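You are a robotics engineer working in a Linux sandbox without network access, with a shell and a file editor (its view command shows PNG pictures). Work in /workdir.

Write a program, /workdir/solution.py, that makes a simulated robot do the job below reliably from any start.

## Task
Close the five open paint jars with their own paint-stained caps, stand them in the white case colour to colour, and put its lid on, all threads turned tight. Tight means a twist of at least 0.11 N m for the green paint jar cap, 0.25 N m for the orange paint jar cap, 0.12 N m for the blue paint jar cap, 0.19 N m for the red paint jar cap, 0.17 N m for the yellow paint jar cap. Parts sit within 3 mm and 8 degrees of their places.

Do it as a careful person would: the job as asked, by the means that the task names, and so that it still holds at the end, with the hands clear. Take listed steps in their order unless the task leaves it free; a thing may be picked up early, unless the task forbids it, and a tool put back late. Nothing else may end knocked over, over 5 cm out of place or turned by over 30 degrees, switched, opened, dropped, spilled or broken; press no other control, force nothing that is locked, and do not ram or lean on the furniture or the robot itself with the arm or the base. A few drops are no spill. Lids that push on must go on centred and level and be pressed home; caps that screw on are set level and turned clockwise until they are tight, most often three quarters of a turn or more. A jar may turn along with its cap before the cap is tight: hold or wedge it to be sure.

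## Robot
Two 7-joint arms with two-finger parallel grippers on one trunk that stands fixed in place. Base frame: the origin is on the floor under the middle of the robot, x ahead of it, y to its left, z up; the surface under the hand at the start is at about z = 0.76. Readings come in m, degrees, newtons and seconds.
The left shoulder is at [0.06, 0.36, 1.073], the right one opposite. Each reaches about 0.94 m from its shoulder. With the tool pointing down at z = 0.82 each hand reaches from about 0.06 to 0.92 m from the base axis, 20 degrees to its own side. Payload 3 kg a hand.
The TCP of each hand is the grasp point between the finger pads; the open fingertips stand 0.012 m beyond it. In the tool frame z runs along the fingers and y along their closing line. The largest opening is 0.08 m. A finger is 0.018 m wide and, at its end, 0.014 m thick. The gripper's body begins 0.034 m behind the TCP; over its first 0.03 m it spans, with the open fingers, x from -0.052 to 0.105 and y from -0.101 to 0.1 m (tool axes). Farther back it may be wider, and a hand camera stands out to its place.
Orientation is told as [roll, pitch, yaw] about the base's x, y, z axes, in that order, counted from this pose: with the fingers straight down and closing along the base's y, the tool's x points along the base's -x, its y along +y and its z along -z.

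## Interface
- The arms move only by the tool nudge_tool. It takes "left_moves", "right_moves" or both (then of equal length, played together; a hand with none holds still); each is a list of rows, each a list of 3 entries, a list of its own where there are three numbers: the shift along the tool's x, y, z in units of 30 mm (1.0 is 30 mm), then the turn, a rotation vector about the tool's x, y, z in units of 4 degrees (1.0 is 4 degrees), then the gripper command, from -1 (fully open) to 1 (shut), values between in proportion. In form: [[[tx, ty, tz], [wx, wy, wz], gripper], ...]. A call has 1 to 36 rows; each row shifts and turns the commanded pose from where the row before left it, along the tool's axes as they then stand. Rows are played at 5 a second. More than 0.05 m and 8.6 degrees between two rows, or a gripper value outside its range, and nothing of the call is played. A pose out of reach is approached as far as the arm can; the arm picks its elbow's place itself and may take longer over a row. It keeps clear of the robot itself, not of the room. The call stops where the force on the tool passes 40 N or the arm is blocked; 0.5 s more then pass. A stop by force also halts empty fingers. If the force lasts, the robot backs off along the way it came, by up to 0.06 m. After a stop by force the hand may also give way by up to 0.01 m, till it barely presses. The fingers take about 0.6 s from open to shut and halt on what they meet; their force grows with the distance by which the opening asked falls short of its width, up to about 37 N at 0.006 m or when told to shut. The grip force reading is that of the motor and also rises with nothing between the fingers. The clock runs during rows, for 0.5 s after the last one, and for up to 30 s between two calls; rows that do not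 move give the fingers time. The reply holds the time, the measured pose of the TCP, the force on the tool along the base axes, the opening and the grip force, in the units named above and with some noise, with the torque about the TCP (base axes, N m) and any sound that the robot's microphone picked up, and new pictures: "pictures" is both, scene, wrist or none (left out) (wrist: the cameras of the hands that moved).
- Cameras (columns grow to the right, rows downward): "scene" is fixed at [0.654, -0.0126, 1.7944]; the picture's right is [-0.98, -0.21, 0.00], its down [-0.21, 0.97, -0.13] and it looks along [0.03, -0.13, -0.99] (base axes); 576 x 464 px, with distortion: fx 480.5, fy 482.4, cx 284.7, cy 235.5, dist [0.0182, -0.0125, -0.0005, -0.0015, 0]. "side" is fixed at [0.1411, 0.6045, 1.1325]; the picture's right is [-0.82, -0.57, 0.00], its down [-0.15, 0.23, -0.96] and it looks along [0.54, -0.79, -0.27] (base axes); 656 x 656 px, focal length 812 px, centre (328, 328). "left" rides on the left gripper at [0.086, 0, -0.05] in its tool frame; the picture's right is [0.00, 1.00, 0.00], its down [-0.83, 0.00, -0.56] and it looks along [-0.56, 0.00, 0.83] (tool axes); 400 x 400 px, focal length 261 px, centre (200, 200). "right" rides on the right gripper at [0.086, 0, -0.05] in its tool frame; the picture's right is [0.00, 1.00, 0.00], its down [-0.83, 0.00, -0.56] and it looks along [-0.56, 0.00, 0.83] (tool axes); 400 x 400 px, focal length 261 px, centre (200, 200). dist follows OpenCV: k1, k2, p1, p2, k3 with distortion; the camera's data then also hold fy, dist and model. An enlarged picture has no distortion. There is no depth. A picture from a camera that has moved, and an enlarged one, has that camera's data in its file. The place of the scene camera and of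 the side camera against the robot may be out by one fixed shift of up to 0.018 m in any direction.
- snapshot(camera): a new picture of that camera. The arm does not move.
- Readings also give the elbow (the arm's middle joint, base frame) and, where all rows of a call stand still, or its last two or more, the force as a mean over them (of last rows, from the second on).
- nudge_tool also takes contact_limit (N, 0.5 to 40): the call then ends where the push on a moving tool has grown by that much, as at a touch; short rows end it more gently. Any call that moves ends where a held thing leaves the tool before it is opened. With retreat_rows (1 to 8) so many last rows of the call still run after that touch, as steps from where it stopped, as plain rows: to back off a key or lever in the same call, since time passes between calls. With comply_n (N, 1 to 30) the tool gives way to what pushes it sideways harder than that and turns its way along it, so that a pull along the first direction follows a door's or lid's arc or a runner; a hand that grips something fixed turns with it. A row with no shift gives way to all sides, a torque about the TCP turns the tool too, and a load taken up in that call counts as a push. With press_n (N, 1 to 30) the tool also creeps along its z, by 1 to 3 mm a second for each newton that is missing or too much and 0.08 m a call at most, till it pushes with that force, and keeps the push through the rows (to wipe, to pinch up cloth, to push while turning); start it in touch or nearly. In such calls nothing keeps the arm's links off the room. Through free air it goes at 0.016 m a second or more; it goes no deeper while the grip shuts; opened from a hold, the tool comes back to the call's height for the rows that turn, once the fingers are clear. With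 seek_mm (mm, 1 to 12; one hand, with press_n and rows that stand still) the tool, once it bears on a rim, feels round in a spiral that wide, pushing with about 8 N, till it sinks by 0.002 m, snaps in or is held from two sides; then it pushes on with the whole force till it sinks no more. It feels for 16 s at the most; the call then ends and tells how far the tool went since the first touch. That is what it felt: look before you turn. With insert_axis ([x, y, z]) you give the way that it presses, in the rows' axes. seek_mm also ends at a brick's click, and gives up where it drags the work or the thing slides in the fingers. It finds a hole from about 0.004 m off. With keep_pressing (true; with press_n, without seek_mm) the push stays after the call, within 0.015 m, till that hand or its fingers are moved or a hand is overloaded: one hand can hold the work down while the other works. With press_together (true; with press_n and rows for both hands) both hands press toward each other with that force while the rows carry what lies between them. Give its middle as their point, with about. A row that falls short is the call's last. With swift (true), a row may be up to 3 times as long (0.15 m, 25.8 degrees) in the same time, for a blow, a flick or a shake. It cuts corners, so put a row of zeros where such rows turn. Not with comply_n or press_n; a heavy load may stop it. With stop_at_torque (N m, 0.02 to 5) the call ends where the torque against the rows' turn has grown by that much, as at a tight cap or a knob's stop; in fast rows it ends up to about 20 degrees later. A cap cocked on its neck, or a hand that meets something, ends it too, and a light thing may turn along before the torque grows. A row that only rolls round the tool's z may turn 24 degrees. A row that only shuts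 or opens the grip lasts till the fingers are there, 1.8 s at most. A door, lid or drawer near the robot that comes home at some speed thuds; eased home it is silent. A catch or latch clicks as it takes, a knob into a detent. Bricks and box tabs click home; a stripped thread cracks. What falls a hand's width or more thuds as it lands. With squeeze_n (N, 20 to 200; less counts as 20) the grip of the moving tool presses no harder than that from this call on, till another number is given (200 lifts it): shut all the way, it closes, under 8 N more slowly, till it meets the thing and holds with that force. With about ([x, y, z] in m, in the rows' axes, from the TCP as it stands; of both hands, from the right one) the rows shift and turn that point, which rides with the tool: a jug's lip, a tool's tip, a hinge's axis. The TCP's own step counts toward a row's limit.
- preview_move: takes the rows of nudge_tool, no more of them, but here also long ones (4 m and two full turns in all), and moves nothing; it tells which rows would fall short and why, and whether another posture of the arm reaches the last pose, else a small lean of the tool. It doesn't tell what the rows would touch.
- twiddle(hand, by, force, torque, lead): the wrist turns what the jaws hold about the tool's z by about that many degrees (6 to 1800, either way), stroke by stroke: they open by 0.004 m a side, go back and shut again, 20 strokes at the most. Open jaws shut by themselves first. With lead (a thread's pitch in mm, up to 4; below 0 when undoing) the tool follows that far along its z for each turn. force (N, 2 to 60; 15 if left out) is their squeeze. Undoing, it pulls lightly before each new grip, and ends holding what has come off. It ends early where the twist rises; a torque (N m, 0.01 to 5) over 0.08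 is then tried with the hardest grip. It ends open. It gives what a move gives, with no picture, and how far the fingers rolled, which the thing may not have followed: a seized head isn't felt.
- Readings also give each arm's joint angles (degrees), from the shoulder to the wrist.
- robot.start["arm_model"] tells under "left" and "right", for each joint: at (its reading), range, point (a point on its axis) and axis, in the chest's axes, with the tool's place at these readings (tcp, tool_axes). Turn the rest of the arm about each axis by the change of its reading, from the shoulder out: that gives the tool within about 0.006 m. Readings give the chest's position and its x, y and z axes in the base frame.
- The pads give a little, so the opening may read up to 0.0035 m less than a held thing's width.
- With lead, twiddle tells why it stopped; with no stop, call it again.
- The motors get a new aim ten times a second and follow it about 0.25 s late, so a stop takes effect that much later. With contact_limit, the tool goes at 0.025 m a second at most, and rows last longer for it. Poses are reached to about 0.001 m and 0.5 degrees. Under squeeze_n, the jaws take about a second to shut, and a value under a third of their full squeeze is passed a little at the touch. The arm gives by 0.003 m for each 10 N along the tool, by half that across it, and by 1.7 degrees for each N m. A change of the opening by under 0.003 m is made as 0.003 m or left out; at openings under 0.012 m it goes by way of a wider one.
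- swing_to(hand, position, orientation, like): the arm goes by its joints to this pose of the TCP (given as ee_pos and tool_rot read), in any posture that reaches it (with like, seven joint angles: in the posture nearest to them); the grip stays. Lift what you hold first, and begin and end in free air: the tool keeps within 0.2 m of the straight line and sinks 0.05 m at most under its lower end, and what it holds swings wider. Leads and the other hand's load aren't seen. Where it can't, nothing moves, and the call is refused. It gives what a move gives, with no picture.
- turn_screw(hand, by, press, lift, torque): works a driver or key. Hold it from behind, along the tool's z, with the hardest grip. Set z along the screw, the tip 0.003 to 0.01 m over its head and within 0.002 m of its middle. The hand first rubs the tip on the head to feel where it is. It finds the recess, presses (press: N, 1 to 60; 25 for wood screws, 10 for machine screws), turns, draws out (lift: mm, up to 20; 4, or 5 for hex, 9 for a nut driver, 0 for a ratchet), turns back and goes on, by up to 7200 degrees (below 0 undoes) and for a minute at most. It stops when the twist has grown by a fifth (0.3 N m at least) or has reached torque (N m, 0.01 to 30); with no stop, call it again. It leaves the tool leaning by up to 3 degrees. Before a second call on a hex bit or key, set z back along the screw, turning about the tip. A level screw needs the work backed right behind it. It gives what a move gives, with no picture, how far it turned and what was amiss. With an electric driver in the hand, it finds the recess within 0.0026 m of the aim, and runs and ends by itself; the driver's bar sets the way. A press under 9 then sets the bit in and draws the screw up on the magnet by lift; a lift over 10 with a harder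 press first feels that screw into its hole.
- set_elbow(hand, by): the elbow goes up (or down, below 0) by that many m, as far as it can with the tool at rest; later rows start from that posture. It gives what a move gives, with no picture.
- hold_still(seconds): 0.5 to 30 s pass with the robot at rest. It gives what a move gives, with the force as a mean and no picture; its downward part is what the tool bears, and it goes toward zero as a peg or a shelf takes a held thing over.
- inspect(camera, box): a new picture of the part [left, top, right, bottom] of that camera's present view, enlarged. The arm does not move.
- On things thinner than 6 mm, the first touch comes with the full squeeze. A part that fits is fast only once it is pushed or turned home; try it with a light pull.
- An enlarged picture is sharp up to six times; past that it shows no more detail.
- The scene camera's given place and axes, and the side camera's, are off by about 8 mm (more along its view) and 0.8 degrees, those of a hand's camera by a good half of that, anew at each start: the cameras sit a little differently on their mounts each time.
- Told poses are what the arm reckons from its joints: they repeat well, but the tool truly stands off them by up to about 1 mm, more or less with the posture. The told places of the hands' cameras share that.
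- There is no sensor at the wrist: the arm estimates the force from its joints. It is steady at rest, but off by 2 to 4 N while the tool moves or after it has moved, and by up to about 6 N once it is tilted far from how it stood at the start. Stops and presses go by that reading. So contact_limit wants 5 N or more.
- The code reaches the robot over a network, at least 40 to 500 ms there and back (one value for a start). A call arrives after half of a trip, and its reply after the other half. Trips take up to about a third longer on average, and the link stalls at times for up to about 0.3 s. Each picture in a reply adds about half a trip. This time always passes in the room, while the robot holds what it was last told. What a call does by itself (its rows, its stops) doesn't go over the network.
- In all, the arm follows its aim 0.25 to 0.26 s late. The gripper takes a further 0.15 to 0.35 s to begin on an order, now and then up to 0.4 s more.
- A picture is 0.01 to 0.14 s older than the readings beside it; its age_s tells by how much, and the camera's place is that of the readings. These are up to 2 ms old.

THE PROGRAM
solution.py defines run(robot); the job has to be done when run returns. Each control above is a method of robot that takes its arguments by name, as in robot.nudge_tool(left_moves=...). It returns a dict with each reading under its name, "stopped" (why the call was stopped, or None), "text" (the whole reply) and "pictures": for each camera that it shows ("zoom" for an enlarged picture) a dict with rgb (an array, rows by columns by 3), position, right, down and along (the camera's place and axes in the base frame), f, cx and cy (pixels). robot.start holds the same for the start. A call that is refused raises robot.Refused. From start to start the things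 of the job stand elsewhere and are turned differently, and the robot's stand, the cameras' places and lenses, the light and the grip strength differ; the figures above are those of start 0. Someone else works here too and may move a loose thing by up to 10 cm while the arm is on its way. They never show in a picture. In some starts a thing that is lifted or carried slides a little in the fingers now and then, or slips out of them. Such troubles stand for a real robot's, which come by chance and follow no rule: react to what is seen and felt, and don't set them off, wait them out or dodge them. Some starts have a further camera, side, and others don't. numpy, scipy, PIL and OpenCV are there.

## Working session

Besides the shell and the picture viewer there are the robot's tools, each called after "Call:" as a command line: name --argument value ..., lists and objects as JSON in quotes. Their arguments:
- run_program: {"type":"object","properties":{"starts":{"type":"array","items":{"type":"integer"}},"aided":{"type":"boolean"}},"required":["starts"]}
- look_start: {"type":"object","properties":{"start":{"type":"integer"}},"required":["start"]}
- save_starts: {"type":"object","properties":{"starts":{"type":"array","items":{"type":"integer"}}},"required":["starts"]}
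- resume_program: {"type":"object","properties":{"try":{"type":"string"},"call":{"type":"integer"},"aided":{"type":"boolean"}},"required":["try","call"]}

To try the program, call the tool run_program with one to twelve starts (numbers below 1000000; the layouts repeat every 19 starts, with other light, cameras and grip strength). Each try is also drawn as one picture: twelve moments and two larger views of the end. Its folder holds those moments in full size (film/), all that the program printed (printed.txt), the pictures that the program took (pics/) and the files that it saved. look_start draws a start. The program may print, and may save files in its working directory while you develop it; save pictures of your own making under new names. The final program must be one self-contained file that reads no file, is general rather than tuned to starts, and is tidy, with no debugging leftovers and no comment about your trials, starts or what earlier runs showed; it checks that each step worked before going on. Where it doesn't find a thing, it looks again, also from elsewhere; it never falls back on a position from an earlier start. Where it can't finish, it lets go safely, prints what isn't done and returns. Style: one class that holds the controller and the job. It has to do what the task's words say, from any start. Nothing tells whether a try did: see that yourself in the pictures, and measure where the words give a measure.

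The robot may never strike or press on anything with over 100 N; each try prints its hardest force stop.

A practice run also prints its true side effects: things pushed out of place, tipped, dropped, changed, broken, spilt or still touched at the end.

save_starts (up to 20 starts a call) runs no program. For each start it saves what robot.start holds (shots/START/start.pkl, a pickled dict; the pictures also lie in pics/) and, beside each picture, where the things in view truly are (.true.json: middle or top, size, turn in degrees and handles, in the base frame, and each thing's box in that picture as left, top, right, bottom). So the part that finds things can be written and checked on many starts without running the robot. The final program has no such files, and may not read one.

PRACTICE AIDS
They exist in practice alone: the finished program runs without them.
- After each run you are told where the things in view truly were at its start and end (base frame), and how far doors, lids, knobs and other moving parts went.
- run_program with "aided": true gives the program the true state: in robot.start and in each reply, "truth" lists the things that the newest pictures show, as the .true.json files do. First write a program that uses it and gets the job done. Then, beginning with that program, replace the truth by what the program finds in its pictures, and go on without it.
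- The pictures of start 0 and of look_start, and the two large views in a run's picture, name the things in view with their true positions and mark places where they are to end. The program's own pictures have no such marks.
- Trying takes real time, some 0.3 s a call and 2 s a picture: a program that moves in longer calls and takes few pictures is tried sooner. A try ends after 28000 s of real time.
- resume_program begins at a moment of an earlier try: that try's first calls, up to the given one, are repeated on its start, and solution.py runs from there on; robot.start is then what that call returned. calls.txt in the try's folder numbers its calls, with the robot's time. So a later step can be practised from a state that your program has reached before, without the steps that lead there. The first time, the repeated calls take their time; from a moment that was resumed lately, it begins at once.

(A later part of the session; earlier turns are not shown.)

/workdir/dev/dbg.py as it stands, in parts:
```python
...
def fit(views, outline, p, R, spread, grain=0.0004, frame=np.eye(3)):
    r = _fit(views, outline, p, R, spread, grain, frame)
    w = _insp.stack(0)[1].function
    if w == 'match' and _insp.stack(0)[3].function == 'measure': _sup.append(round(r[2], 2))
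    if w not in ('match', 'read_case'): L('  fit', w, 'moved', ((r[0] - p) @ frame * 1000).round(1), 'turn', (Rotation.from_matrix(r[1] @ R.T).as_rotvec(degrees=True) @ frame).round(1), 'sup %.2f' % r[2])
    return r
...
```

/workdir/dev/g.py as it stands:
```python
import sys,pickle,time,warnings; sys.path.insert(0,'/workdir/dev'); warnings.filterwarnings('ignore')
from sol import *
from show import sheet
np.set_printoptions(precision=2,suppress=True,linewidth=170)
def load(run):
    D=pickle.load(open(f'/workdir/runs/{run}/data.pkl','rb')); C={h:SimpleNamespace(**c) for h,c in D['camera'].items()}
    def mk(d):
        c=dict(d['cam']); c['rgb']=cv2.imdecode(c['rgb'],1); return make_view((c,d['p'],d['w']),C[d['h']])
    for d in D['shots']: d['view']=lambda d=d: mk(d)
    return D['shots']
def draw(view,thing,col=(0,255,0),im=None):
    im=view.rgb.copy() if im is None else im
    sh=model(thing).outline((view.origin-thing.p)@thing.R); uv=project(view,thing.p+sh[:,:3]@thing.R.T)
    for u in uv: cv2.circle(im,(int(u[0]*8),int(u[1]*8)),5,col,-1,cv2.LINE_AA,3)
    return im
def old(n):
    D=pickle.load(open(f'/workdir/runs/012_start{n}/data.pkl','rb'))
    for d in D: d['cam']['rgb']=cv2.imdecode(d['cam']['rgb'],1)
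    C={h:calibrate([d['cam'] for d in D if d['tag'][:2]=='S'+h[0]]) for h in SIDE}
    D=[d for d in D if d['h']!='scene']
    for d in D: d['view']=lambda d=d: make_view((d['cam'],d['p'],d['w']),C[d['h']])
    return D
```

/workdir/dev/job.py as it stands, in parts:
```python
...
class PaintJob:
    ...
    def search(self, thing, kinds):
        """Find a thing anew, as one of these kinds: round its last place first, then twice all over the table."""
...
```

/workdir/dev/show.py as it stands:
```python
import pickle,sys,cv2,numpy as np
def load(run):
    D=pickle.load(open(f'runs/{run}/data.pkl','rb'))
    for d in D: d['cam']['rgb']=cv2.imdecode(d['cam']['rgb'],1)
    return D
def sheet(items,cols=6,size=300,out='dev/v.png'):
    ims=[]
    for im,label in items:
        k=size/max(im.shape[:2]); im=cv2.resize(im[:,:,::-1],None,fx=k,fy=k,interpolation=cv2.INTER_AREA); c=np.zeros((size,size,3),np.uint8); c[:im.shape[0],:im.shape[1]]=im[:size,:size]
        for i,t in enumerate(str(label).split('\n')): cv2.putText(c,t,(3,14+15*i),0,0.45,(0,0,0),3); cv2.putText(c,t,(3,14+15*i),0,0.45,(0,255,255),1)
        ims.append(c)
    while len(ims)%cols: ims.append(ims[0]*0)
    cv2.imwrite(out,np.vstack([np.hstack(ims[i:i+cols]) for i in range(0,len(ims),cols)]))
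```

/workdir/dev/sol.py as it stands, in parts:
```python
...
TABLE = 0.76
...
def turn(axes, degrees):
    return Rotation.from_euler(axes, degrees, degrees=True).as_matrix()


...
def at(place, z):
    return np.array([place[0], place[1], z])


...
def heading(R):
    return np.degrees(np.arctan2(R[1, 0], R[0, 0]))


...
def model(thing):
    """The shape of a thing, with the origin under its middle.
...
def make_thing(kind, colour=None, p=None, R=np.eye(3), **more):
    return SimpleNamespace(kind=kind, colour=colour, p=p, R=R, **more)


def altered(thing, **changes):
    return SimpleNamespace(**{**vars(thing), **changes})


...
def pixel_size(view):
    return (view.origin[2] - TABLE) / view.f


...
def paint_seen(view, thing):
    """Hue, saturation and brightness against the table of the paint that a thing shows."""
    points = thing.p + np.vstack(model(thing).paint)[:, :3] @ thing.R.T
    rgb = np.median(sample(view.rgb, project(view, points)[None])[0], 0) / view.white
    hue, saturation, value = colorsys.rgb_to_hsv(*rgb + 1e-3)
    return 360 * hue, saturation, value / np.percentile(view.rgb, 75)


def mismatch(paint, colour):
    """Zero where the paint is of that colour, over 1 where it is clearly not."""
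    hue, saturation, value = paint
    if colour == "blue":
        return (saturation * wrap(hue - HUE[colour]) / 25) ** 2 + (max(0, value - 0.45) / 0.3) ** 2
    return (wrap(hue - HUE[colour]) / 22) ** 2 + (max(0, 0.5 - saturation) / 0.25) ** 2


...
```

View /workdir/runs/026_start123/film.png

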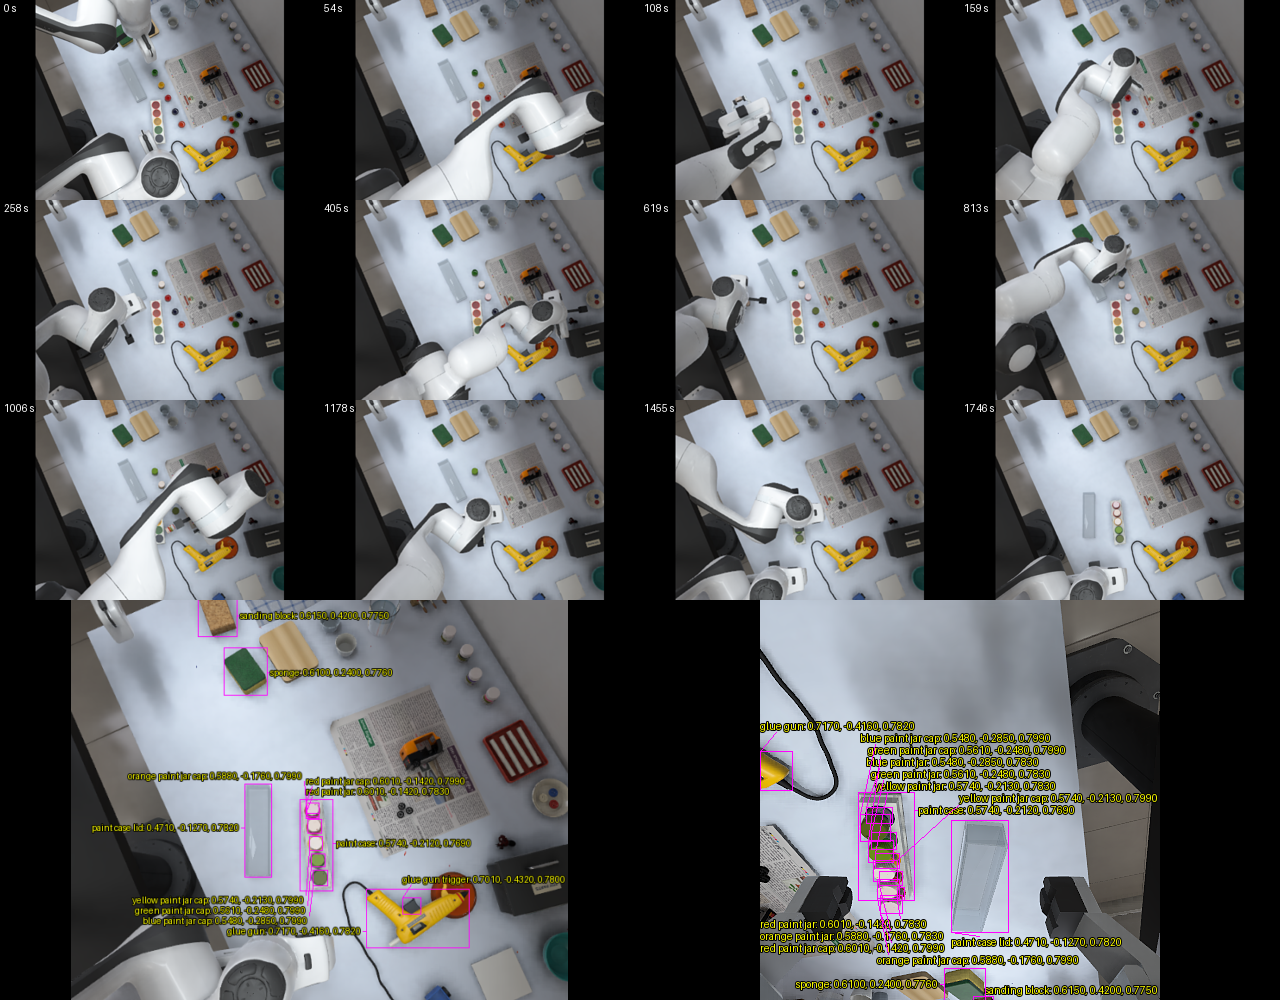

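```bash
cd /workdir/runs && awk '$1>1385 && $1<1530' 026_start123/log.txt | cut -c1-200; grep -h ELBOW 026_*/log.txt | cut -c1-200 | head -8; grep -h "measure.*lying" 026_*/log.txt | cut -c1-130 | awk '{print $3,$(NF-4),$(NF-3),$(NF-2),$(NF-1),$NF}' | tr '\n' ';' | cut -c1-3000
```

```text
1387.1   fit measure_box moved [1.5 0.8 0. ] turn [ 0.  0. -0.] sup 0.47
1392.0   fit measure_box moved [0.  0.4 0. ] turn [ 0.   0.  -0.1] sup 0.39
1398.2   fit measure_box moved [ 0.5 -0.8  0. ] turn [0.  0.  0.1] sup 0.56
1403.0   feel put_lid_on left short 0.8 [0.5544 0.0131 0.7977] False
1405.2   clasp left 0.054 0.0532 20.7
1405.2 STOP 747 travel<_travel<put_lid_on stopped in row 11 (left hand): the held thing left the tool; the commanded pose is now the measured one
1408.1 MISHAP 747 the left hand was stopped: stopped in row 11 (left hand): the held thing left the tool; the commanded pose is now the measured one ['put_lid_on', '_travel', 'travel', 'arrive'] [47.4
1414.5   feel set_down<clear_hands left short 1.0 [0.5547 0.0125 0.7915] False
1416.9 MISHAP 752 the left hand has lost its part ['clear_hands', 'set_down'] [38.6, 29.9, -3.5, 115.2, 2.8, 35.1, -56.1] [-6.1, -25.7, 6.4, 159.4, 3.6, 46.2, -72.6]
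1421.9 SEARCH call 754  case [ 0.5739 -0.2127] 70 ['case'] [-6.1, -25.7, 6.4, 159.4, 3.6, 46.1, -72.6]
1429.3 SEARCH call 757  lid [0.554 0.013] 91 ['lid'] [-7.0, -25.9, 7.5, 159.8, 4.8, 45.6, -73.9]
1433.5 ELBOW [9.3, 30.3, 30.5, 83.0, 0.3, 90.0, 38.6] [17.5, 28.3, 19.6, 83.1, 5.2, 90.2, 35.4] [-0.0008  0.      0.0001] None time: 1434.8 left_ee_pos: [0.4201, 0.3603, 0.9803] left_tool_rot: [0.2, 0
1439.4 PUT_LID_ON call 762 [5.2, -25.9, -5.8, 159.8, -3.2, 46.0, -67.8]
1448.8   fit measure_box moved [0.2 0.4 0. ] turn [0.  0.  0.2] sup 0.45
1455.2   fit measure_box moved [0.2 0.8 0. ] turn [ 0.   0.  -0.3] sup 0.47
1459.3   fit measure_box moved [-0.1  0.7  0. ] turn [0. 0. 0.] sup 0.34
1465.6   fit measure_box moved [ 1.5 -0.8  0. ] turn [0.  0.  0.1] sup 0.60
1470.6   feel put_lid_on left short 0.5 [ 0.4717 -0.127   0.7973] False
1472.6   clasp left 0.054 0.0532 20.1
1477.6   feel lower<put_lid_on left short 47.1 [ 0.5751 -0.2115  0.8431] True
1480.2   feel lower<put_lid_on left short 47.0 [ 0.5751 -0.2095  0.843 ] True
1483.9   feel lower<put_lid_on left short 47.1 [ 0.5741 -0.2145  0.8431] True
1486.6   feel lower<put_lid_on left short 47.2 [ 0.5745 -0.2132  0.8432] True
1489.3   feel lower<put_lid_on left short 47.1 [ 0.5743 -0.2103  0.8431] True
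1493.1   feel lower<put_lid_on left short 47.2 [ 0.5758 -0.2117  0.8432] True
1495.6   feel lower<put_lid_on left short 47.1 [ 0.5729 -0.2121  0.8431] True
1498.2   feel lower<put_lid_on left short 47.0 [ 0.5765 -0.208   0.843 ] True
1500.9   feel lower<put_lid_on left short 47.0 [ 0.576  -0.2126  0.843 ] True
1503.7   feel lower<put_lid_on left short 47.0 [ 0.574  -0.2158  0.843 ] True
1506.4   feel lower<put_lid_on left short 47.0 [ 0.5716 -0.2153  0.843 ] True
1509.1   feel lower<put_lid_on left short 47.1 [ 0.5726 -0.2107  0.8431] True
1511.7   feel lower<put_lid_on left short 47.1 [ 0.5756 -0.2073  0.8431] True
1511.7 MISHAP 807 the lid did not go onto the case ['put_lid_on'] [48.7, 56.1, -1.5, 65.6, 1.5, 58.4, -62.9] [5.2, -25.9, -5.5, 159.7, -3.3, 46.1, -67.3]
1517.7   feel set_down<clear_hands left short 6.4 [ 0.4715 -0.1269  0.7974] True
1527.3 SEARCH call 814  case [ 0.5743 -0.2116] 70 ['case'] [5.2, -25.9, -5.5, 159.7, -3.3, 46.1, -67.2]
1081.4 ELBOW [-5.8, 5.2, 38.6, 115.7, 10.3, 81.5, 29.8] [-5.8, 5.2, 38.6, 115.7, 10.3, 81.5, 29.8] [0. 0. 0.] None time: 1082.4 left_ee_pos: [0.4207, 0.3597, 0.9807] left_tool_rot: [0.0, 0.1, 0.2] lef
1090.8 ELBOW [-3.5, 16.5, 37.3, 124.0, 0.9, 59.4, 33.1] [-3.5, 16.5, 37.3, 124.0, 0.9, 59.5, 33.1] [-0.0002  0.      0.    ] None time: 1091.8 left_ee_pos: [0.4207, 0.3597, 0.9807] left_tool_rot: [0.0
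1096.0 ELBOW [-11.3, 15.9, 31.6, 102.2, 0.6, 87.8, 20.6] [-11.3, 15.9, 31.6, 102.2, 0.6, 87.8, 20.6] [ 0.     -0.0001  0.    ] None time: 1097.0 left_ee_pos: [0.4207, 0.3598, 0.9807] left_tool_rot: [0
1129.1 ELBOW [-23.2, 10.5, 39.4, 109.6, 0.5, 86.4, 17.1] [-23.3, 10.4, 39.4, 109.7, 0.6, 86.3, 16.9] [ 0.0002  0.     -0.0001] None time: 1130.0 left_ee_pos: [0.4207, 0.3597, 0.9806] left_tool_rot: [0
1139.1 ELBOW [-25.4, 14.4, 40.2, 135.7, -19.6, 38.9, -19.6] [-25.5, 14.4, 40.2, 135.8, -19.5, 38.8, -19.6] [-0.0001 -0.0003 -0.0001] None time: 1140.0 left_ee_pos: [0.4207, 0.3597, 0.9806] left_tool_r
1142.8 ELBOW [-21.7, 7.1, 45.1, 114.4, -19.6, 82.0, -29.3] [-21.7, 7.1, 45.1, 114.4, -19.6, 82.1, -29.3] [ 0.     -0.0002  0.0004] None time: 1143.8 left_ee_pos: [0.4207, 0.3597, 0.9807] left_tool_rot
1153.0 ELBOW [-25.8, 14.3, 40.6, 135.8, -19.7, 39.1, -19.3] [-25.8, 14.4, 40.5, 135.9, -19.8, 39.0, -19.3] [ 0.0002 -0.0003 -0.0008] None time: 1154.0 left_ee_pos: [0.4208, 0.3598, 0.9806] left_tool_r
1158.2 ELBOW [-19.5, 4.7, 47.3, 116.5, 8.6, 82.7, 25.7] [-19.5, 4.7, 47.3, 116.5, 8.5, 82.7, 25.7] [ 0.0001  0.     -0.0001] None time: 1159.1 left_ee_pos: [0.4207, 0.3597, 0.9807] left_tool_rot: [0.0
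red ] [0.79, 0.43, 0.42, 0.25];red [0.61, 0.42, 0.49, 0.4] UNSEEN;red ] [0.55, 0.36, 0.32, 0.28];red ] [0.44, 0.65, 0.15, 0.37];red ] [0.41, 0.64, 0.06, 0.09];orange ] [0.57, 0.43, 0.41, 0.38];orange ] [0.56, 0.16, 0.19, 0.23];orange [0.46, 0.55, 0.46, 0.42] UNSEEN;orange [0.54, 0.45, 0.43, 0.21] UNSEEN;orange [0.56, 0.44, 0.36, 0.42] UNSEEN;orange [0.45, 0.58, 0.54, 0.29] UNSEEN;green ] [0.45, 0.62, 0.35, 0.16];green ] [0.61, 0.47, 0.08, 0.25];orange [0.22, 0.14, 0.18, 0.2] UNSEEN;orange ] [0.57, 0.29, 0.3, 0.25];orange ] [0.57, 0.43, 0.42, 0.38];orange ] [0.55, 0.62, 0.41, 0.35];orange ] [0.43, 0.37, 0.74, 0.17];red ] [0.8, 0.39, 0.23, 0.09];red ] [0.81, 0.48, 0.27, 0.08];red ] [0.8, 0.39, 0.23, 0.12];red ] [0.42, 0.66, 0.38, 0.66];red ] [0.78, 0.4, 0.32, 0.22];red [0.26, 0.21, 0.12, 0.14] UNSEEN;red ] [0.54, 0.28, 0.54, 0.23];red ] [0.8, 0.4, 0.35, 0.22];yellow ] [0.8, 0.62, 0.41, 0.46];yellow ] [0.76, 0.55, 0.43, 0.27];green ] [0.47, 0.71, 0.23, 0.32];green [0.54, 0.24, 0.18, 0.3] UNSEEN;green ] [0.59, 0.41, 0.28, 0.21];blue ] [0.38, 0.73, 0.35, 0.25];blue [0.66, 0.66, 0.42, 0.34] UNSEEN;blue ] [0.64, 0.36, 0.28, 0.3];red ] [0.64, 0.25, 0.16, 0.3];red 0. ] [0.79, 0.42, 0.21];red ] [0.79, 0.46, 0.26, 0.4];red -1.7 0. ] [0.46, 0.6];red [0.28, 0.17, 0.21, 0.09] UNSEEN;red [0.5, 0.23, 0.25, 0.39] UNSEEN;red 0. ] [0.46, 0.6, 0.6];red [0.29, 0.33, 0.22, 0.08] UNSEEN;red [0.5, 0.38, 0.25, 0.23] UNSEEN;red -1.7 0. ] [0.46, 0.61];red [0.32, 0.14, 0.1, 0.19] UNSEEN;red [0.48, 0.37, 0.21, 0.24] UNSEEN;red 0. ] [0.47, 0.6, 0.6];orange ] [0.77, 0.4, 0.21, 0.39];orange [0.22, 0.13, 0.17, 0.15] UNSEEN;orange ] [0.61, 0.35, 0.29, 0.29];orange ] [0.79, 0.38, 0.26, 0.14];orange [0.24, 0.25, 0.08, 0.12] UNSEEN;orange ] [0.6, 0.32, 0.29, 0.29];orange ] [0.79, 0.42, 0.14, 0.41];orange ]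 [0.37, 0.73, 0.46, 0.21];orange ] [0.78, 0.43, 0.39, 0.26];yellow [0.39, 0.43, 0.37, 0.25] UNSEEN;yellow [0.37, 0.35, 0.35, 0.34] UNSEEN;yellow [0.39, 0.37, 0.25, 0.42] UNSEEN;blue ] [0.42, 0.35, 0.71, 0.33];blue [0.45, 0.27, 0.25, 0.25] UNSEEN;blue ] [0.56, 0.35, 0.17, 0.29];blue ] [0.68, 0.41, 0.38, 0.25];red [0.3, 0.16, 0.19, 0.14] UNSEEN;red [0.28, 0.49, 0.24, 0.39] UNSEEN;red 0. ] [0.46, 0.6, 0.3];red [0.3, 0.25, 0.36, 0.2] UNSEEN;red [0.5, 0.27, 0.37, 0.27] UNSEEN;red 0. ] [0.47, 0.6, 0.11];red [0.3, 0.28, 0.39, 0.09] UNSEEN;red [0.38, 0.48, 0.29, 0.27] UNSEEN;red ] [0.47, 0.61, 0.61, 0.12];red [0.28, 0.37, 0.22, 0.15] UNSEEN;red [0.28, 0.26, 0.48, 0.38] UNSEEN;red ] [0.47, 0.6, 0.13, 0.29];orange [0.45, 0.41, 0.39, 0.3] UNSEEN;orange ] [0.63, 0.36, 0.31, 0.39];orange ] [0.77, 0.43, 0.23, 0.41];orange [0.44, 0.42, 0.38, 0.05] UNSEEN;orange ] [0.64, 0.37, 0.32, 0.33];orange ] [0.77, 0.41, 0.26, 0.4];orange ] [0.43, 0.41, 0.62, 0.36];orange ] [0.79, 0.41, 0.23, 0.23];orange ] [0.63, 0.42, 0.39, 0.4];orange ] [0.79, 0.42, 0.39, 0.24];yellow [0.36, 0.44, 0.36, 0.35] UNSEEN;yellow [0.35, 0.33, 0.34, 0.33] UNSEEN;yellow [0.39, 0.36, 0.44, 0.34] UNSEEN;red [0.28, 0.26, 0.34, 0.36] 
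```

```bash
cd /workdir/runs && awk '$1>815 && $1<1300' 026_start117/log.txt | grep -v ELBOW | sed 's/\] \[[-0-9., ]*\] \[[-0-9., ]*\]$/]/; s/ \[[-0-9.]*, [-0-9., ]*\]$//' | cut -c1-170 | grep -v "READ_CASE\|SEARCH call [0-9]*  case\|STOW" | head -80; echo ...; awk '$1>1650 && $1<1850' 026_start117/log.txt | grep "MISHAP\|measure\|feel\|clasp" | cut -c1-400 | head -30
```

```text
 824.3 SEARCH call 489 red closed jar [0.5675 0.0154] 0 ['closed jar', 'lying jar']
 827.5   scan right [0.5675 0.0154] zooms 1 [('lying ja', [0.604, -0.004], 0.54, 1)]
 835.4   measure red lying jar [ 0.6043 -0.0056] -26 [ 0.3 -1.7  0. ] [0.46, 0.6] 
 839.7 STAND_UP call 498 red lying jar [ 0.6043 -0.0056] -26
 845.7   measure red lying jar [ 0.6043 -0.0056] -26 [0. 0. 0.] [0.28, 0.17, 0.21, 0.09] UNSEEN
 849.1   measure red lying jar [ 0.6043 -0.0056] -26 [0. 0. 0.] [0.5, 0.23, 0.25, 0.39] UNSEEN
 849.1 MISHAP 504 the red lying jar is not where it was ['stow', 'set_upright', 'stand_up', 'take', 'hover']
 853.5 SEARCH call 505 red lying jar [ 0.6043 -0.0056] -26 ['closed jar', 'lying jar']
 857.9   scan right [ 0.6043 -0.0056] zooms 3 [('lying ja', [0.604, -0.003], 0.53, 2), ('lying ja', [0.752, 0.009], 0.41, 218)]
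 866.9   measure red lying jar [ 0.6045 -0.0053] -26 [ 0.9 -1.9  0. ] [0.46, 0.6, 0.6] 
 872.0 STAND_UP call 518 red lying jar [ 0.6045 -0.0053] -26
 877.2   measure red lying jar [ 0.6045 -0.0053] -26 [0. 0. 0.] [0.29, 0.33, 0.22, 0.08] UNSEEN
 880.5   measure red lying jar [ 0.6045 -0.0053] -26 [0. 0. 0.] [0.5, 0.38, 0.25, 0.23] UNSEEN
 880.5 MISHAP 523 the red lying jar is not where it was ['stow', 'set_upright', 'stand_up', 'take', 'hover']
 885.7 SEARCH call 525 red lying jar [ 0.6045 -0.0053] -26 ['closed jar', 'lying jar']
 890.1   scan right [ 0.6045 -0.0053] zooms 1 [('lying ja', [0.604, -0.004], 0.54, 2)]
 898.0   measure red lying jar [ 0.6045 -0.0053] -26 [ 1.  -1.7  0. ] [0.46, 0.61] 
 903.1 STAND_UP call 536 red lying jar [ 0.6045 -0.0053] -26
 909.1   measure red lying jar [ 0.6045 -0.0053] -26 [0. 0. 0.] [0.32, 0.14, 0.1, 0.19] UNSEEN
 912.4   measure red lying jar [ 0.6045 -0.0053] -26 [0. 0. 0.] [0.48, 0.37, 0.21, 0.24] UNSEEN
 912.4 MISHAP 542 the red lying jar is not where it was ['stow', 'set_upright', 'stand_up', 'take', 'hover']
 916.7 SEARCH call 543 red lying jar [ 0.6045 -0.0053] -26 ['closed jar', 'lying jar']
 922.0   scan right [ 0.6045 -0.0053] zooms 1 [('lying ja', [0.604, -0.004], 0.53, 1)]
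 930.0   measure red lying jar [ 0.6045 -0.0053] -26 [ 0.8 -1.5  0. ] [0.47, 0.6, 0.6] 
 938.6   measure orange closed jar [ 0.5673 -0.12  ] 0 [-0.3  1.   0. ] [0.7, 0.18, 0.23, 0.11] 
 942.9   feel take<stow<stow_jars right short 0.4 [ 0.5671 -0.1199  0.7996] False
 944.1   clasp right 0.03 0.029 26.7
 946.8 HARNESS slip orange [ 0.564  -0.116   0.8699]
 946.8 SOUND 564 _travel<hover<stow<stow_jars heard: thud
 951.2 MISHAP 566 harness drop ['stow', 'hover', '_travel']
 969.3 SEARCH call 576 orange closed jar [ 0.5673 -0.12  ] 0 ['closed jar', 'lying jar']
 972.6   scan right [ 0.5673 -0.12  ] zooms 2 [('lying ja', [0.518, -0.086], 0.64, 10), ('lying ja', [0.549, -0.254], 0.46, 43)]
 983.6   measure orange lying jar [ 0.5188 -0.0889] 113 [ 0.8 -2.7  0. ] [0.77, 0.4, 0.21, 0.39] 
 987.1 STAND_UP call 587 orange lying jar [ 0.5188 -0.0889] 113
 992.1   measure orange lying jar [ 0.5188 -0.0889] 113 [0. 0. 0.] [0.22, 0.13, 0.17, 0.15] UNSEEN
 995.4   measure orange lying jar [ 0.519  -0.0876] 113 [0.2 1.2 0. ] [0.61, 0.35, 0.29, 0.29] 
1001.6   feel take<stand_up<set_upri right short 3.2 [ 0.5194 -0.0881  0.7781] True
1001.6 MISHAP 596 the fingers met something beside the orange lying jar ['stow', 'set_upright', 'stand_up', 'take']
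1005.1 SEARCH call 597 orange lying jar [ 0.519  -0.0876] 113 ['closed jar', 'lying jar']
1009.1   scan right [ 0.519  -0.0876] zooms 2 [('lying ja', [0.518, -0.085], 0.63, 10), ('lying ja', [0.518, -0.085], 0.63, 9)]
1020.1   measure orange lying jar [ 0.5188 -0.0885] 112 [ 0.6 -3.3  0. ] [0.79, 0.38, 0.26, 0.14] 
1024.2 STAND_UP call 610 orange lying jar [ 0.5188 -0.0885] 112
1031.0   measure orange lying jar [ 0.5188 -0.0885] 112 [0. 0. 0.] [0.24, 0.25, 0.08, 0.12] UNSEEN
1034.7   measure orange lying jar [ 0.5195 -0.088 ] 112 [0.7 0.5 0. ] [0.6, 0.32, 0.29, 0.29] 
1042.6   feel take<stand_up<set_upri right short 3.3 [ 0.5207 -0.0878  0.7781] True
1042.6 MISHAP 619 the fingers met something beside the orange lying jar ['stow', 'set_upright', 'stand_up', 'take']
1048.8 SEARCH call 621 orange lying jar [ 0.5195 -0.088 ] 112 ['closed jar', 'lying jar']
1053.9   scan right [ 0.5195 -0.088 ] zooms 1 [('lying ja', [0.519, -0.085], 0.61, 9)]
1064.9   measure orange lying jar [ 0.5189 -0.0884] 112 [ 0.3 -3.   0. ] [0.79, 0.42, 0.14, 0.41] 
1068.4 STAND_UP call 633 orange lying jar [ 0.5189 -0.0884] 112
1072.8   measure orange lying jar [ 0.5194 -0.0883] 112 [0.5 0.1 0. ] [0.37, 0.73, 0.46, 0.21] 
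1076.6   feel take<stand_up<set_upri right short 15.6 [ 0.5221 -0.0949  0.7906] True
1076.6 MISHAP 639 the fingers met something beside the orange lying jar ['stow', 'set_upright', 'stand_up', 'take']
1080.6 SEARCH call 641 orange lying jar [ 0.5194 -0.0883] 112 ['closed jar', 'lying jar']
1086.2   scan right [ 0.5194 -0.0883] zooms 1 [('lying ja', [0.519, -0.085], 0.63, 10)]
1096.4   measure orange lying jar [ 0.5191 -0.0887] 112 [ 0.6 -3.5  0. ] [0.78, 0.43, 0.39, 0.26] 
1105.1   measure yellow closed jar [0.5677 0.0828] 0 [0.3 0.  0. ] [0.71, 0.24, 0.26, 0.15] 
1109.3   feel take<stow<stow_jars right short 1.3 [0.5683 0.0817 0.8003] False
1110.8   clasp right 0.03 0.0286 27.1
1113.4 HARNESS slip yellow [0.5529 0.0634 0.8703]
1117.3 MISHAP 666 harness drop ['stow', 'hover', '_travel']
1138.6 SEARCH call 679 yellow closed jar [0.5677 0.0828] 0 ['closed jar', 'lying jar']
1144.0   scan right [0.5677 0.0828] zooms 1 []
1152.2   scan right [0.5677 0.0828] zooms 1 []
1165.4   scan left [0.47 0.17] zooms 0 []
1170.9   scan left [0.75 0.17] zooms 3 []
1183.7   scan right [ 0.47 -0.11] zooms 1 [('lying ja', [0.546, -0.237], 0.5, 45)]
1192.9   measure yellow lying jar [ 0.546  -0.2365] -70 [0. 0. 0.] [0.39, 0.43, 0.37, 0.25] UNSEEN
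1197.4   scan right [ 0.75 -0.11] zooms 0 []
1207.2   scan right [ 0.47 -0.39] zooms 1 []
1215.4   scan right [ 0.75 -0.39] zooms 1 [('lying ja', [0.666, -0.302], 0.49, 43)]
1222.3   measure yellow lying jar [ 0.6656 -0.3019] 2 [0. 0. 0.] [0.37, 0.35, 0.35, 0.34] UNSEEN
1227.7   scan right [ 0.57 -0.01] zooms 0 []
1237.8   scan left [0.57 0.27] zooms 0 []
1248.6   scan right [ 0.85 -0.01] zooms 0 []
1259.8   scan left [0.85 0.27] zooms 1 []
1270.9   scan right [ 0.57 -0.29] zooms 3 [('lying ja', [0.545, -0.24], 0.51, 42)]
1281.9   measure yellow lying jar [ 0.5447 -0.2397] -71 [0. 0. 0.] [0.39, 0.37, 0.25, 0.42] UNSEEN
1287.7   scan right [ 0.85 -0.29] zooms 0 []
1287.7 MISHAP 798 the yellow closed jar is not to be seen ['refind', 'search']
...
1668.0   measure red lying jar [ 0.605  -0.0056] -26 [ 1.1 -1.6  0. ] [0.47, 0.6, 0.13, 0.29] 
1679.6   measure orange lying jar [ 0.5191 -0.0887] 112 [0. 0. 0.] [0.45, 0.41, 0.39, 0.3] UNSEEN
1684.8   measure orange lying jar [ 0.5203 -0.0876] 112 [1.3 1.  0. ] [0.63, 0.36, 0.31, 0.39] 
1688.4 STOP 1046 move<take<stand_up<set_upright<stow<stow_jars stopped in row 1 (right hand): the force on the tool passed its limit at 48 N (the readings are from after the stop); the commanded pose is now the measured one
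1689.4 MISHAP 1046 the right hand was stopped: stopped in row 1 (right hand): the force on the tool passed its limit at 48 N (the readings are from after the stop); the commanded pose is now the measured one ['stow', 'set_upright', 'stand_up', 'take', 'move', 'arrive'] [12.8, -26.3, -13.6, 159.5, -8.5, 46.1, 6.5] [-110.1, -30.9, 142.1, 127.0, 35.5, 33.6, 72.9]
1710.6   measure orange lying jar [ 0.5191 -0.0887] 112 [ 0.7 -3.   0. ] [0.77, 0.43, 0.23, 0.41] 
1723.2   measure orange lying jar [ 0.5191 -0.0887] 112 [0. 0. 0.] [0.44, 0.42, 0.38, 0.05] UNSEEN
1728.3   measure orange lying jar [ 0.52   -0.0876] 112 [0.9 1.  0. ] [0.64, 0.37, 0.32, 0.33] 
1731.9 STOP 1072 move<take<stand_up<set_upright<stow<stow_jars stopped in row 1 (right hand): the force on the tool passed its limit at 44 N (the readings are from after the stop); the commanded pose is now the measured one
1732.9 MISHAP 1072 the right hand was stopped: stopped in row 1 (right hand): the force on the tool passed its limit at 44 N (the readings are from after the stop); the commanded pose is now the measured one ['stow', 'set_upright', 'stand_up', 'take', 'move', 'arrive'] [12.8, -26.3, -13.6, 159.5, -8.5, 46.1, 6.5] [-111.2, -31.2, 143.3, 126.7, 34.5, 33.7, 73.8]
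1756.3   measure orange lying jar [ 0.519  -0.0885] 112 [ 0.5 -3.   0. ] [0.77, 0.41, 0.26, 0.4] 
1768.3   measure orange lying jar [ 0.5198 -0.0887] 112 [ 0.8 -0.2  0. ] [0.43, 0.41, 0.62, 0.36] 
1768.3 STOP 1092 move<take<stand_up<set_upright<stow<stow_jars stopped in row 1 (right hand): the force on the tool passed its limit at 46 N (the readings are from after the stop); the commanded pose is now the measured one
1769.7 MISHAP 1092 the right hand was stopped: stopped in row 1 (right hand): the force on the tool passed its limit at 46 N (the readings are from after the stop); the commanded pose is now the measured one ['stow', 'set_upright', 'stand_up', 'take', 'move', 'arrive'] [12.7, -26.3, -13.6, 159.5, -8.5, 46.1, 6.5] [-109.5, -31.5, 141.3, 126.3, 35.8, 35.0, 72.7]
1792.7   measure orange lying jar [ 0.5188 -0.0883] 112 [ 0.4 -2.8  0. ] [0.79, 0.41, 0.23, 0.23] 
1804.0   measure orange lying jar [ 0.5198 -0.0887] 112 [ 1.  -0.4  0. ] [0.63, 0.42, 0.39, 0.4] 
1804.0 STOP 1113 move<take<stand_up<set_upright<stow<stow_jars stopped in row 1 (right hand): the force on the tool passed its limit at 46 N (the readings are from after the stop); the commanded pose is now the measured one
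1805.4 MISHAP 1113 the right hand was stopped: stopped in row 1 (right hand): the force on the tool passed its limit at 46 N (the readings are from after the stop); the commanded pose is now the measured one ['stow', 'set_upright', 'stand_up', 'take', 'move', 'arrive'] [12.7, -26.3, -13.5, 159.5, -8.4, 46.1, 6.5] [-109.6, -31.5, 141.4, 126.4, 36.2, 34.7, 72.6]
1827.5   measure orange lying jar [ 0.5189 -0.0884] 112 [ 1.  -3.4  0. ] [0.79, 0.42, 0.39, 0.24] 
1839.2   measure yellow closed jar [0.5677 0.0828] 0 [0. 0. 0.] [0.19, 0.17] UNSEEN
1843.0 MISHAP 1135 the right hand did not reach its place ['stow', 'take', 'hover', 'aim', '_travel', 'travel', 'arrive'] [12.6, -26.3, -13.5, 159.5, -8.4, 46.1, 6.5] [-118.7, -53.7, 158.4, 61.6, -2.3, 87.2, -44.5]
```

```bash
cd /workdir/dev && cat > l9.py <<'E'
from g import *
import re
ims=[]
for run in ('026_start115','026_start116','026_start117'):
    S=load(run)
    ts=[float(l.split()[0]) for l in open(f'/workdir/runs/{run}/log.txt') if 'MISHAP' in l and ('fingers met' in l or 'passed its limit' in l)]
    for t in ts[:5]:
        d=[d for d in S if d['t']<t and 'stand_up' in d['tag']][-1]
        ims.append((d['view']().rgb,f"{run[-3:]} {t:.0f}"))
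S=load('026_start117')
d=[d for d in S if 1117<d['t']<1200 and d['tag'].startswith('measure')][:2]
ims+=[(x['view']().rgb,'yellow') for x in d]
d=[d for d in S if 1520<d['t']<1546 and d['tag'].startswith('measure')][:3]
ims+=[(x['view']().rgb,'red') for x in d]
sheet(ims,4,330,'v.png')
E
python l9.py
```

```text
(no output)
```

View /workdir/dev/v.png

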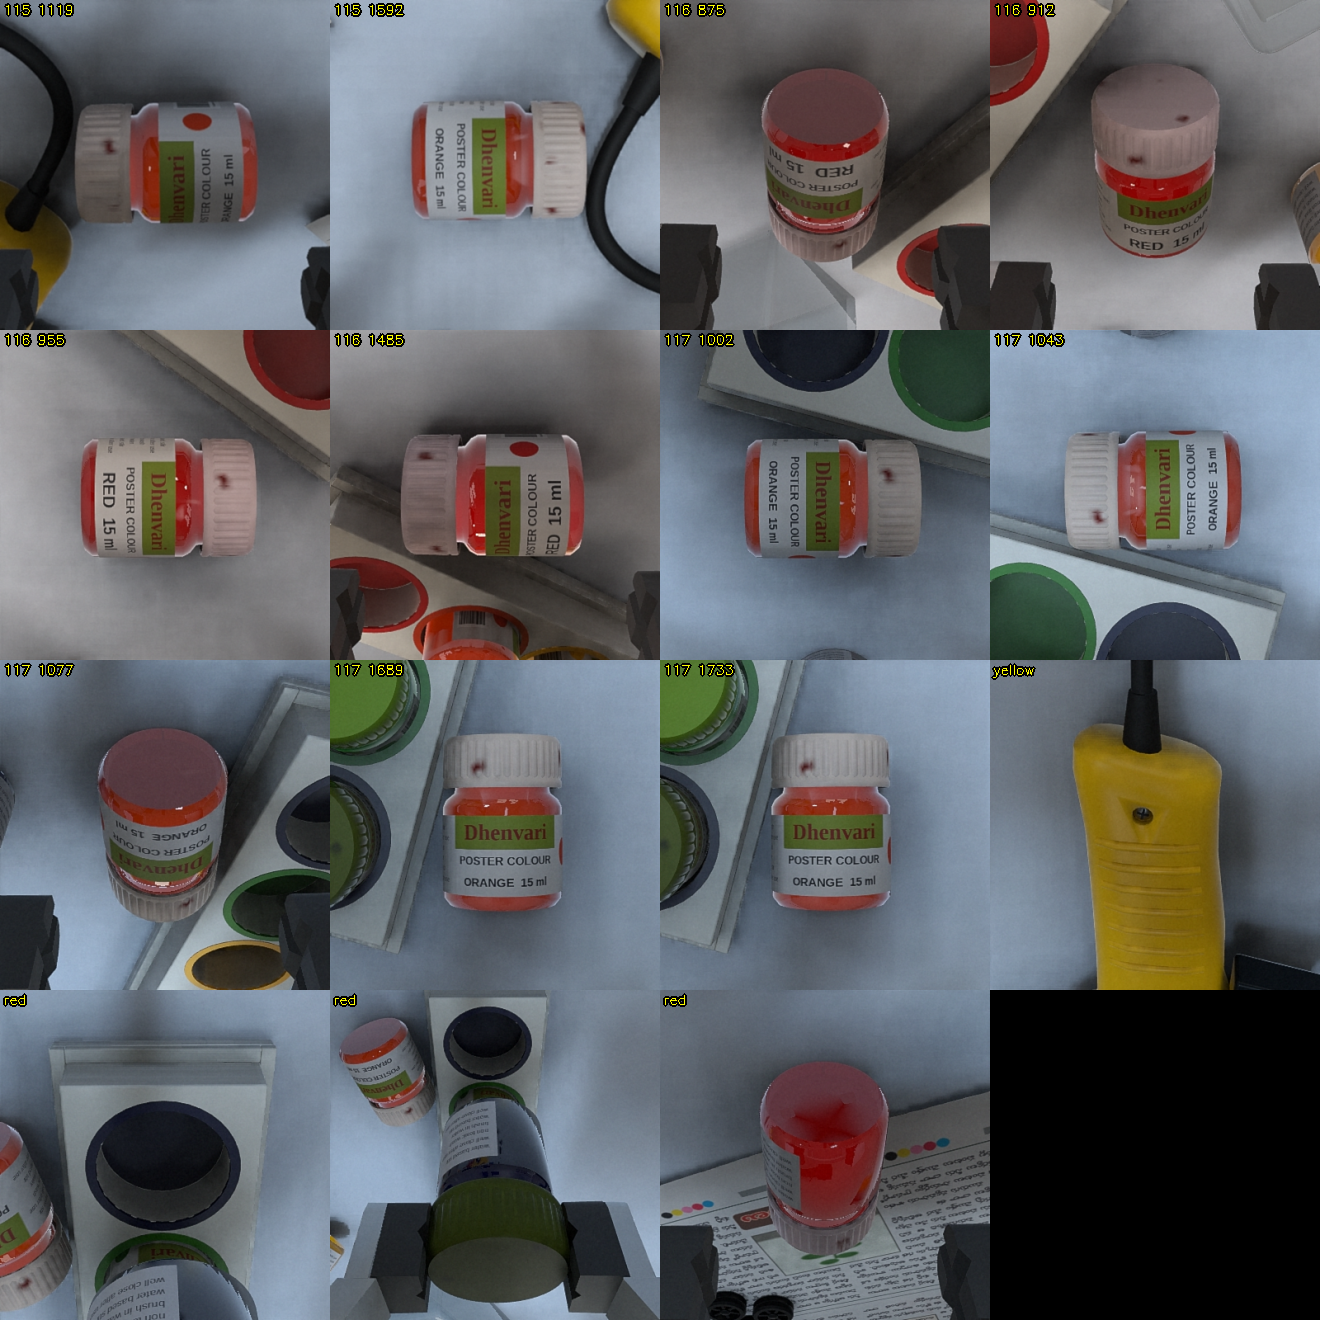

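```bash
cd /workdir/dev && cat > l10.py <<'E'
from g import *
import re,glob
for run in sorted(glob.glob('/workdir/runs/026_*')):
    name=run.split('/')[-1]; S=[d for d in load(name) if d['tag'].startswith('measure<measure')]
    M=[l for l in open(run+'/log.txt') if '  measure ' in l]
    seen=set()
    for d,l in zip(S,M):
        if 'lying' not in l or 'UNSEEN' not in l: continue
        m=re.search(r'measure (\w+) (.*?) \[(.*?)\] (-?\d+)',l); t=make_thing(m[2],m[1],at([float(x) for x in m[3].split()],TABLE),turn('z',float(m[4])))
        key=(m[1],round(t.p[0],2),round(heading(d['view']().axes),-1),round(d['p'][2],2))
        if key in seen: continue
        seen.add(key); v=d['view']()
        p,R,s=fit([v],model(t).outline,t.p,t.R,[0.002,0.002,0,0,0,3],max(0.0004,1.3*pixel_size(v)))
        pa=paint_seen(v,altered(t,p=p,R=R)); eye=(v.origin-p)@R
        print(name[-3:],round(d['t']),m[1],d['tag'][16:30],'eye',(eye*1000).round(),'from belief %.2f'%s,((p-t.p)*1000).round(1)[:2],round(heading(t.R.T@R)),'paint',np.round(pa,2),'mm %.1f'%mismatch(pa,m[1]),l.split(']')[-2])
E
python l10.py
```

```text
115 888 red hover<take<sta eye [-94.  -2. 101.] from belief 0.77 [1.  0.1] 0 paint [5.09 0.61 1.12] mm 0.1  [0.61, 0.42, 0.49, 0.4
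115 1140 orange pick_out<searc eye [ 98.   3. 172.] from belief 0.57 [-0.3 -0.8] 1 paint [11.05  0.86  1.08] mm 0.0  [0.46, 0.55, 0.46, 0.42
115 1580 orange hover<take<sta eye [ -1.  86. 101.] from belief 0.60 [ 1.1 -1. ] 1 paint [7.66 0.7  1.17] mm 0.0  [0.22, 0.14, 0.18, 0.2
116 945 red hover<take<sta eye [ -2.  90. 104.] from belief 0.67 [0.2 0.2] 0 paint [0.77 0.68 1.17] mm 0.0  [0.26, 0.21, 0.12, 0.14
116 1256 green hover<take<sta eye [-95.  -3. 104.] from belief 0.70 [-0.9  0.3] 0 paint [103.53   0.52   0.65] mm 0.0  [0.54, 0.24, 0.18, 0.3
116 1395 blue hover<take<sta eye [-96.  -0. 103.] from belief 0.66 [0.3 0.4] 0 paint [55.03  0.35  0.63] mm 6.4  [0.66, 0.66, 0.42, 0.34
117 846 red hover<take<sta eye [-90.  -2.  92.] from belief 0.62 [ 0.  -0.5] 0 paint [3.33 0.6  1.02] mm 0.0  [0.28, 0.17, 0.21, 0.09
117 849 red hover<take<sta eye [ -5.  -4. 196.] from belief 0.50 [0.7 0. ] 1 paint [1.48 0.78 0.81] mm 0.0  [0.5, 0.23, 0.25, 0.39
117 909 red hover<take<sta eye [-90.  -4.  91.] from belief 0.65 [-0.1 -0.7] 1 paint [3.9 0.6 1. ] mm 0.0  [0.32, 0.14, 0.1, 0.19
117 992 orange hover<take<sta eye [-6. 83. 91.] from belief 0.55 [0.8 0.6] -1 paint [6.97 0.67 1.3 ] mm 0.0  [0.22, 0.13, 0.17, 0.15
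117 1031 orange hover<take<sta eye [  4. -81.  92.] from belief 0.56 [0.6 0.3] 1 paint [8.5  0.72 1.37] mm 0.0  [0.24, 0.25, 0.08, 0.12
117 1193 yellow pick_out<searc eye [-97.  -1. 161.] from belief 0.38 [ 2.2 -1.6] 3 paint [41.37  0.9   1.09] mm 0.0  [0.39, 0.43, 0.37, 0.25
117 1222 yellow pick_out<searc eye [-94.  -2. 161.] from belief 0.29 [ 0.4 -3.1] -1 paint [41.67  0.92  1.4 ] mm 0.0  [0.37, 0.35, 0.35, 0.34
117 1282 yellow pick_out<searc eye [-95.  -1. 162.] from belief 0.34 [-0.1  0.1] 2 paint [40.21  0.86  1.13] mm 0.0  [0.39, 0.37, 0.25, 0.42
117 1440 blue hover<take<sta eye [-6. 84. 91.] from belief 0.45 [ 0.9 -1.4] -1 paint [242.19   0.23   0.39] mm 0.0  [0.45, 0.27, 0.25, 0.25
117 1576 red hover<take<sta eye [-90.  -4.  91.] from belief 0.64 [-0.2 -0.3] 0 paint [4.28 0.6  1.02] mm 0.0  [0.3, 0.25, 0.36, 0.2
117 1581 red hover<take<sta eye [ -4.  -3. 197.] from belief 0.50 [-0.1 -0.2] 1 paint [2.09 0.78 0.8 ] mm 0.0  [0.5, 0.27, 0.37, 0.27
117 1680 orange hover<take<sta eye [75.  4. 94.] from belief 0.63 [0.8 0.1] 0 paint [11.57  0.87  1.06] mm 0.0  [0.45, 0.41, 0.39, 0.3
117 1984 yellow pick_out<searc eye [-97.  -6. 161.] from belief 0.38 [-2.4  1.2] -1 paint [39.83  0.82  1.06] mm 0.0  [0.35, 0.33, 0.34, 0.33
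118 1360 red hover<take<sta eye [ -1. -85. 108.] from belief 0.53 [-0.2  1.2] -1 paint [359.95   0.72   0.94] mm 0.0  [0.53, 0.38, 0.22, 0.24
```

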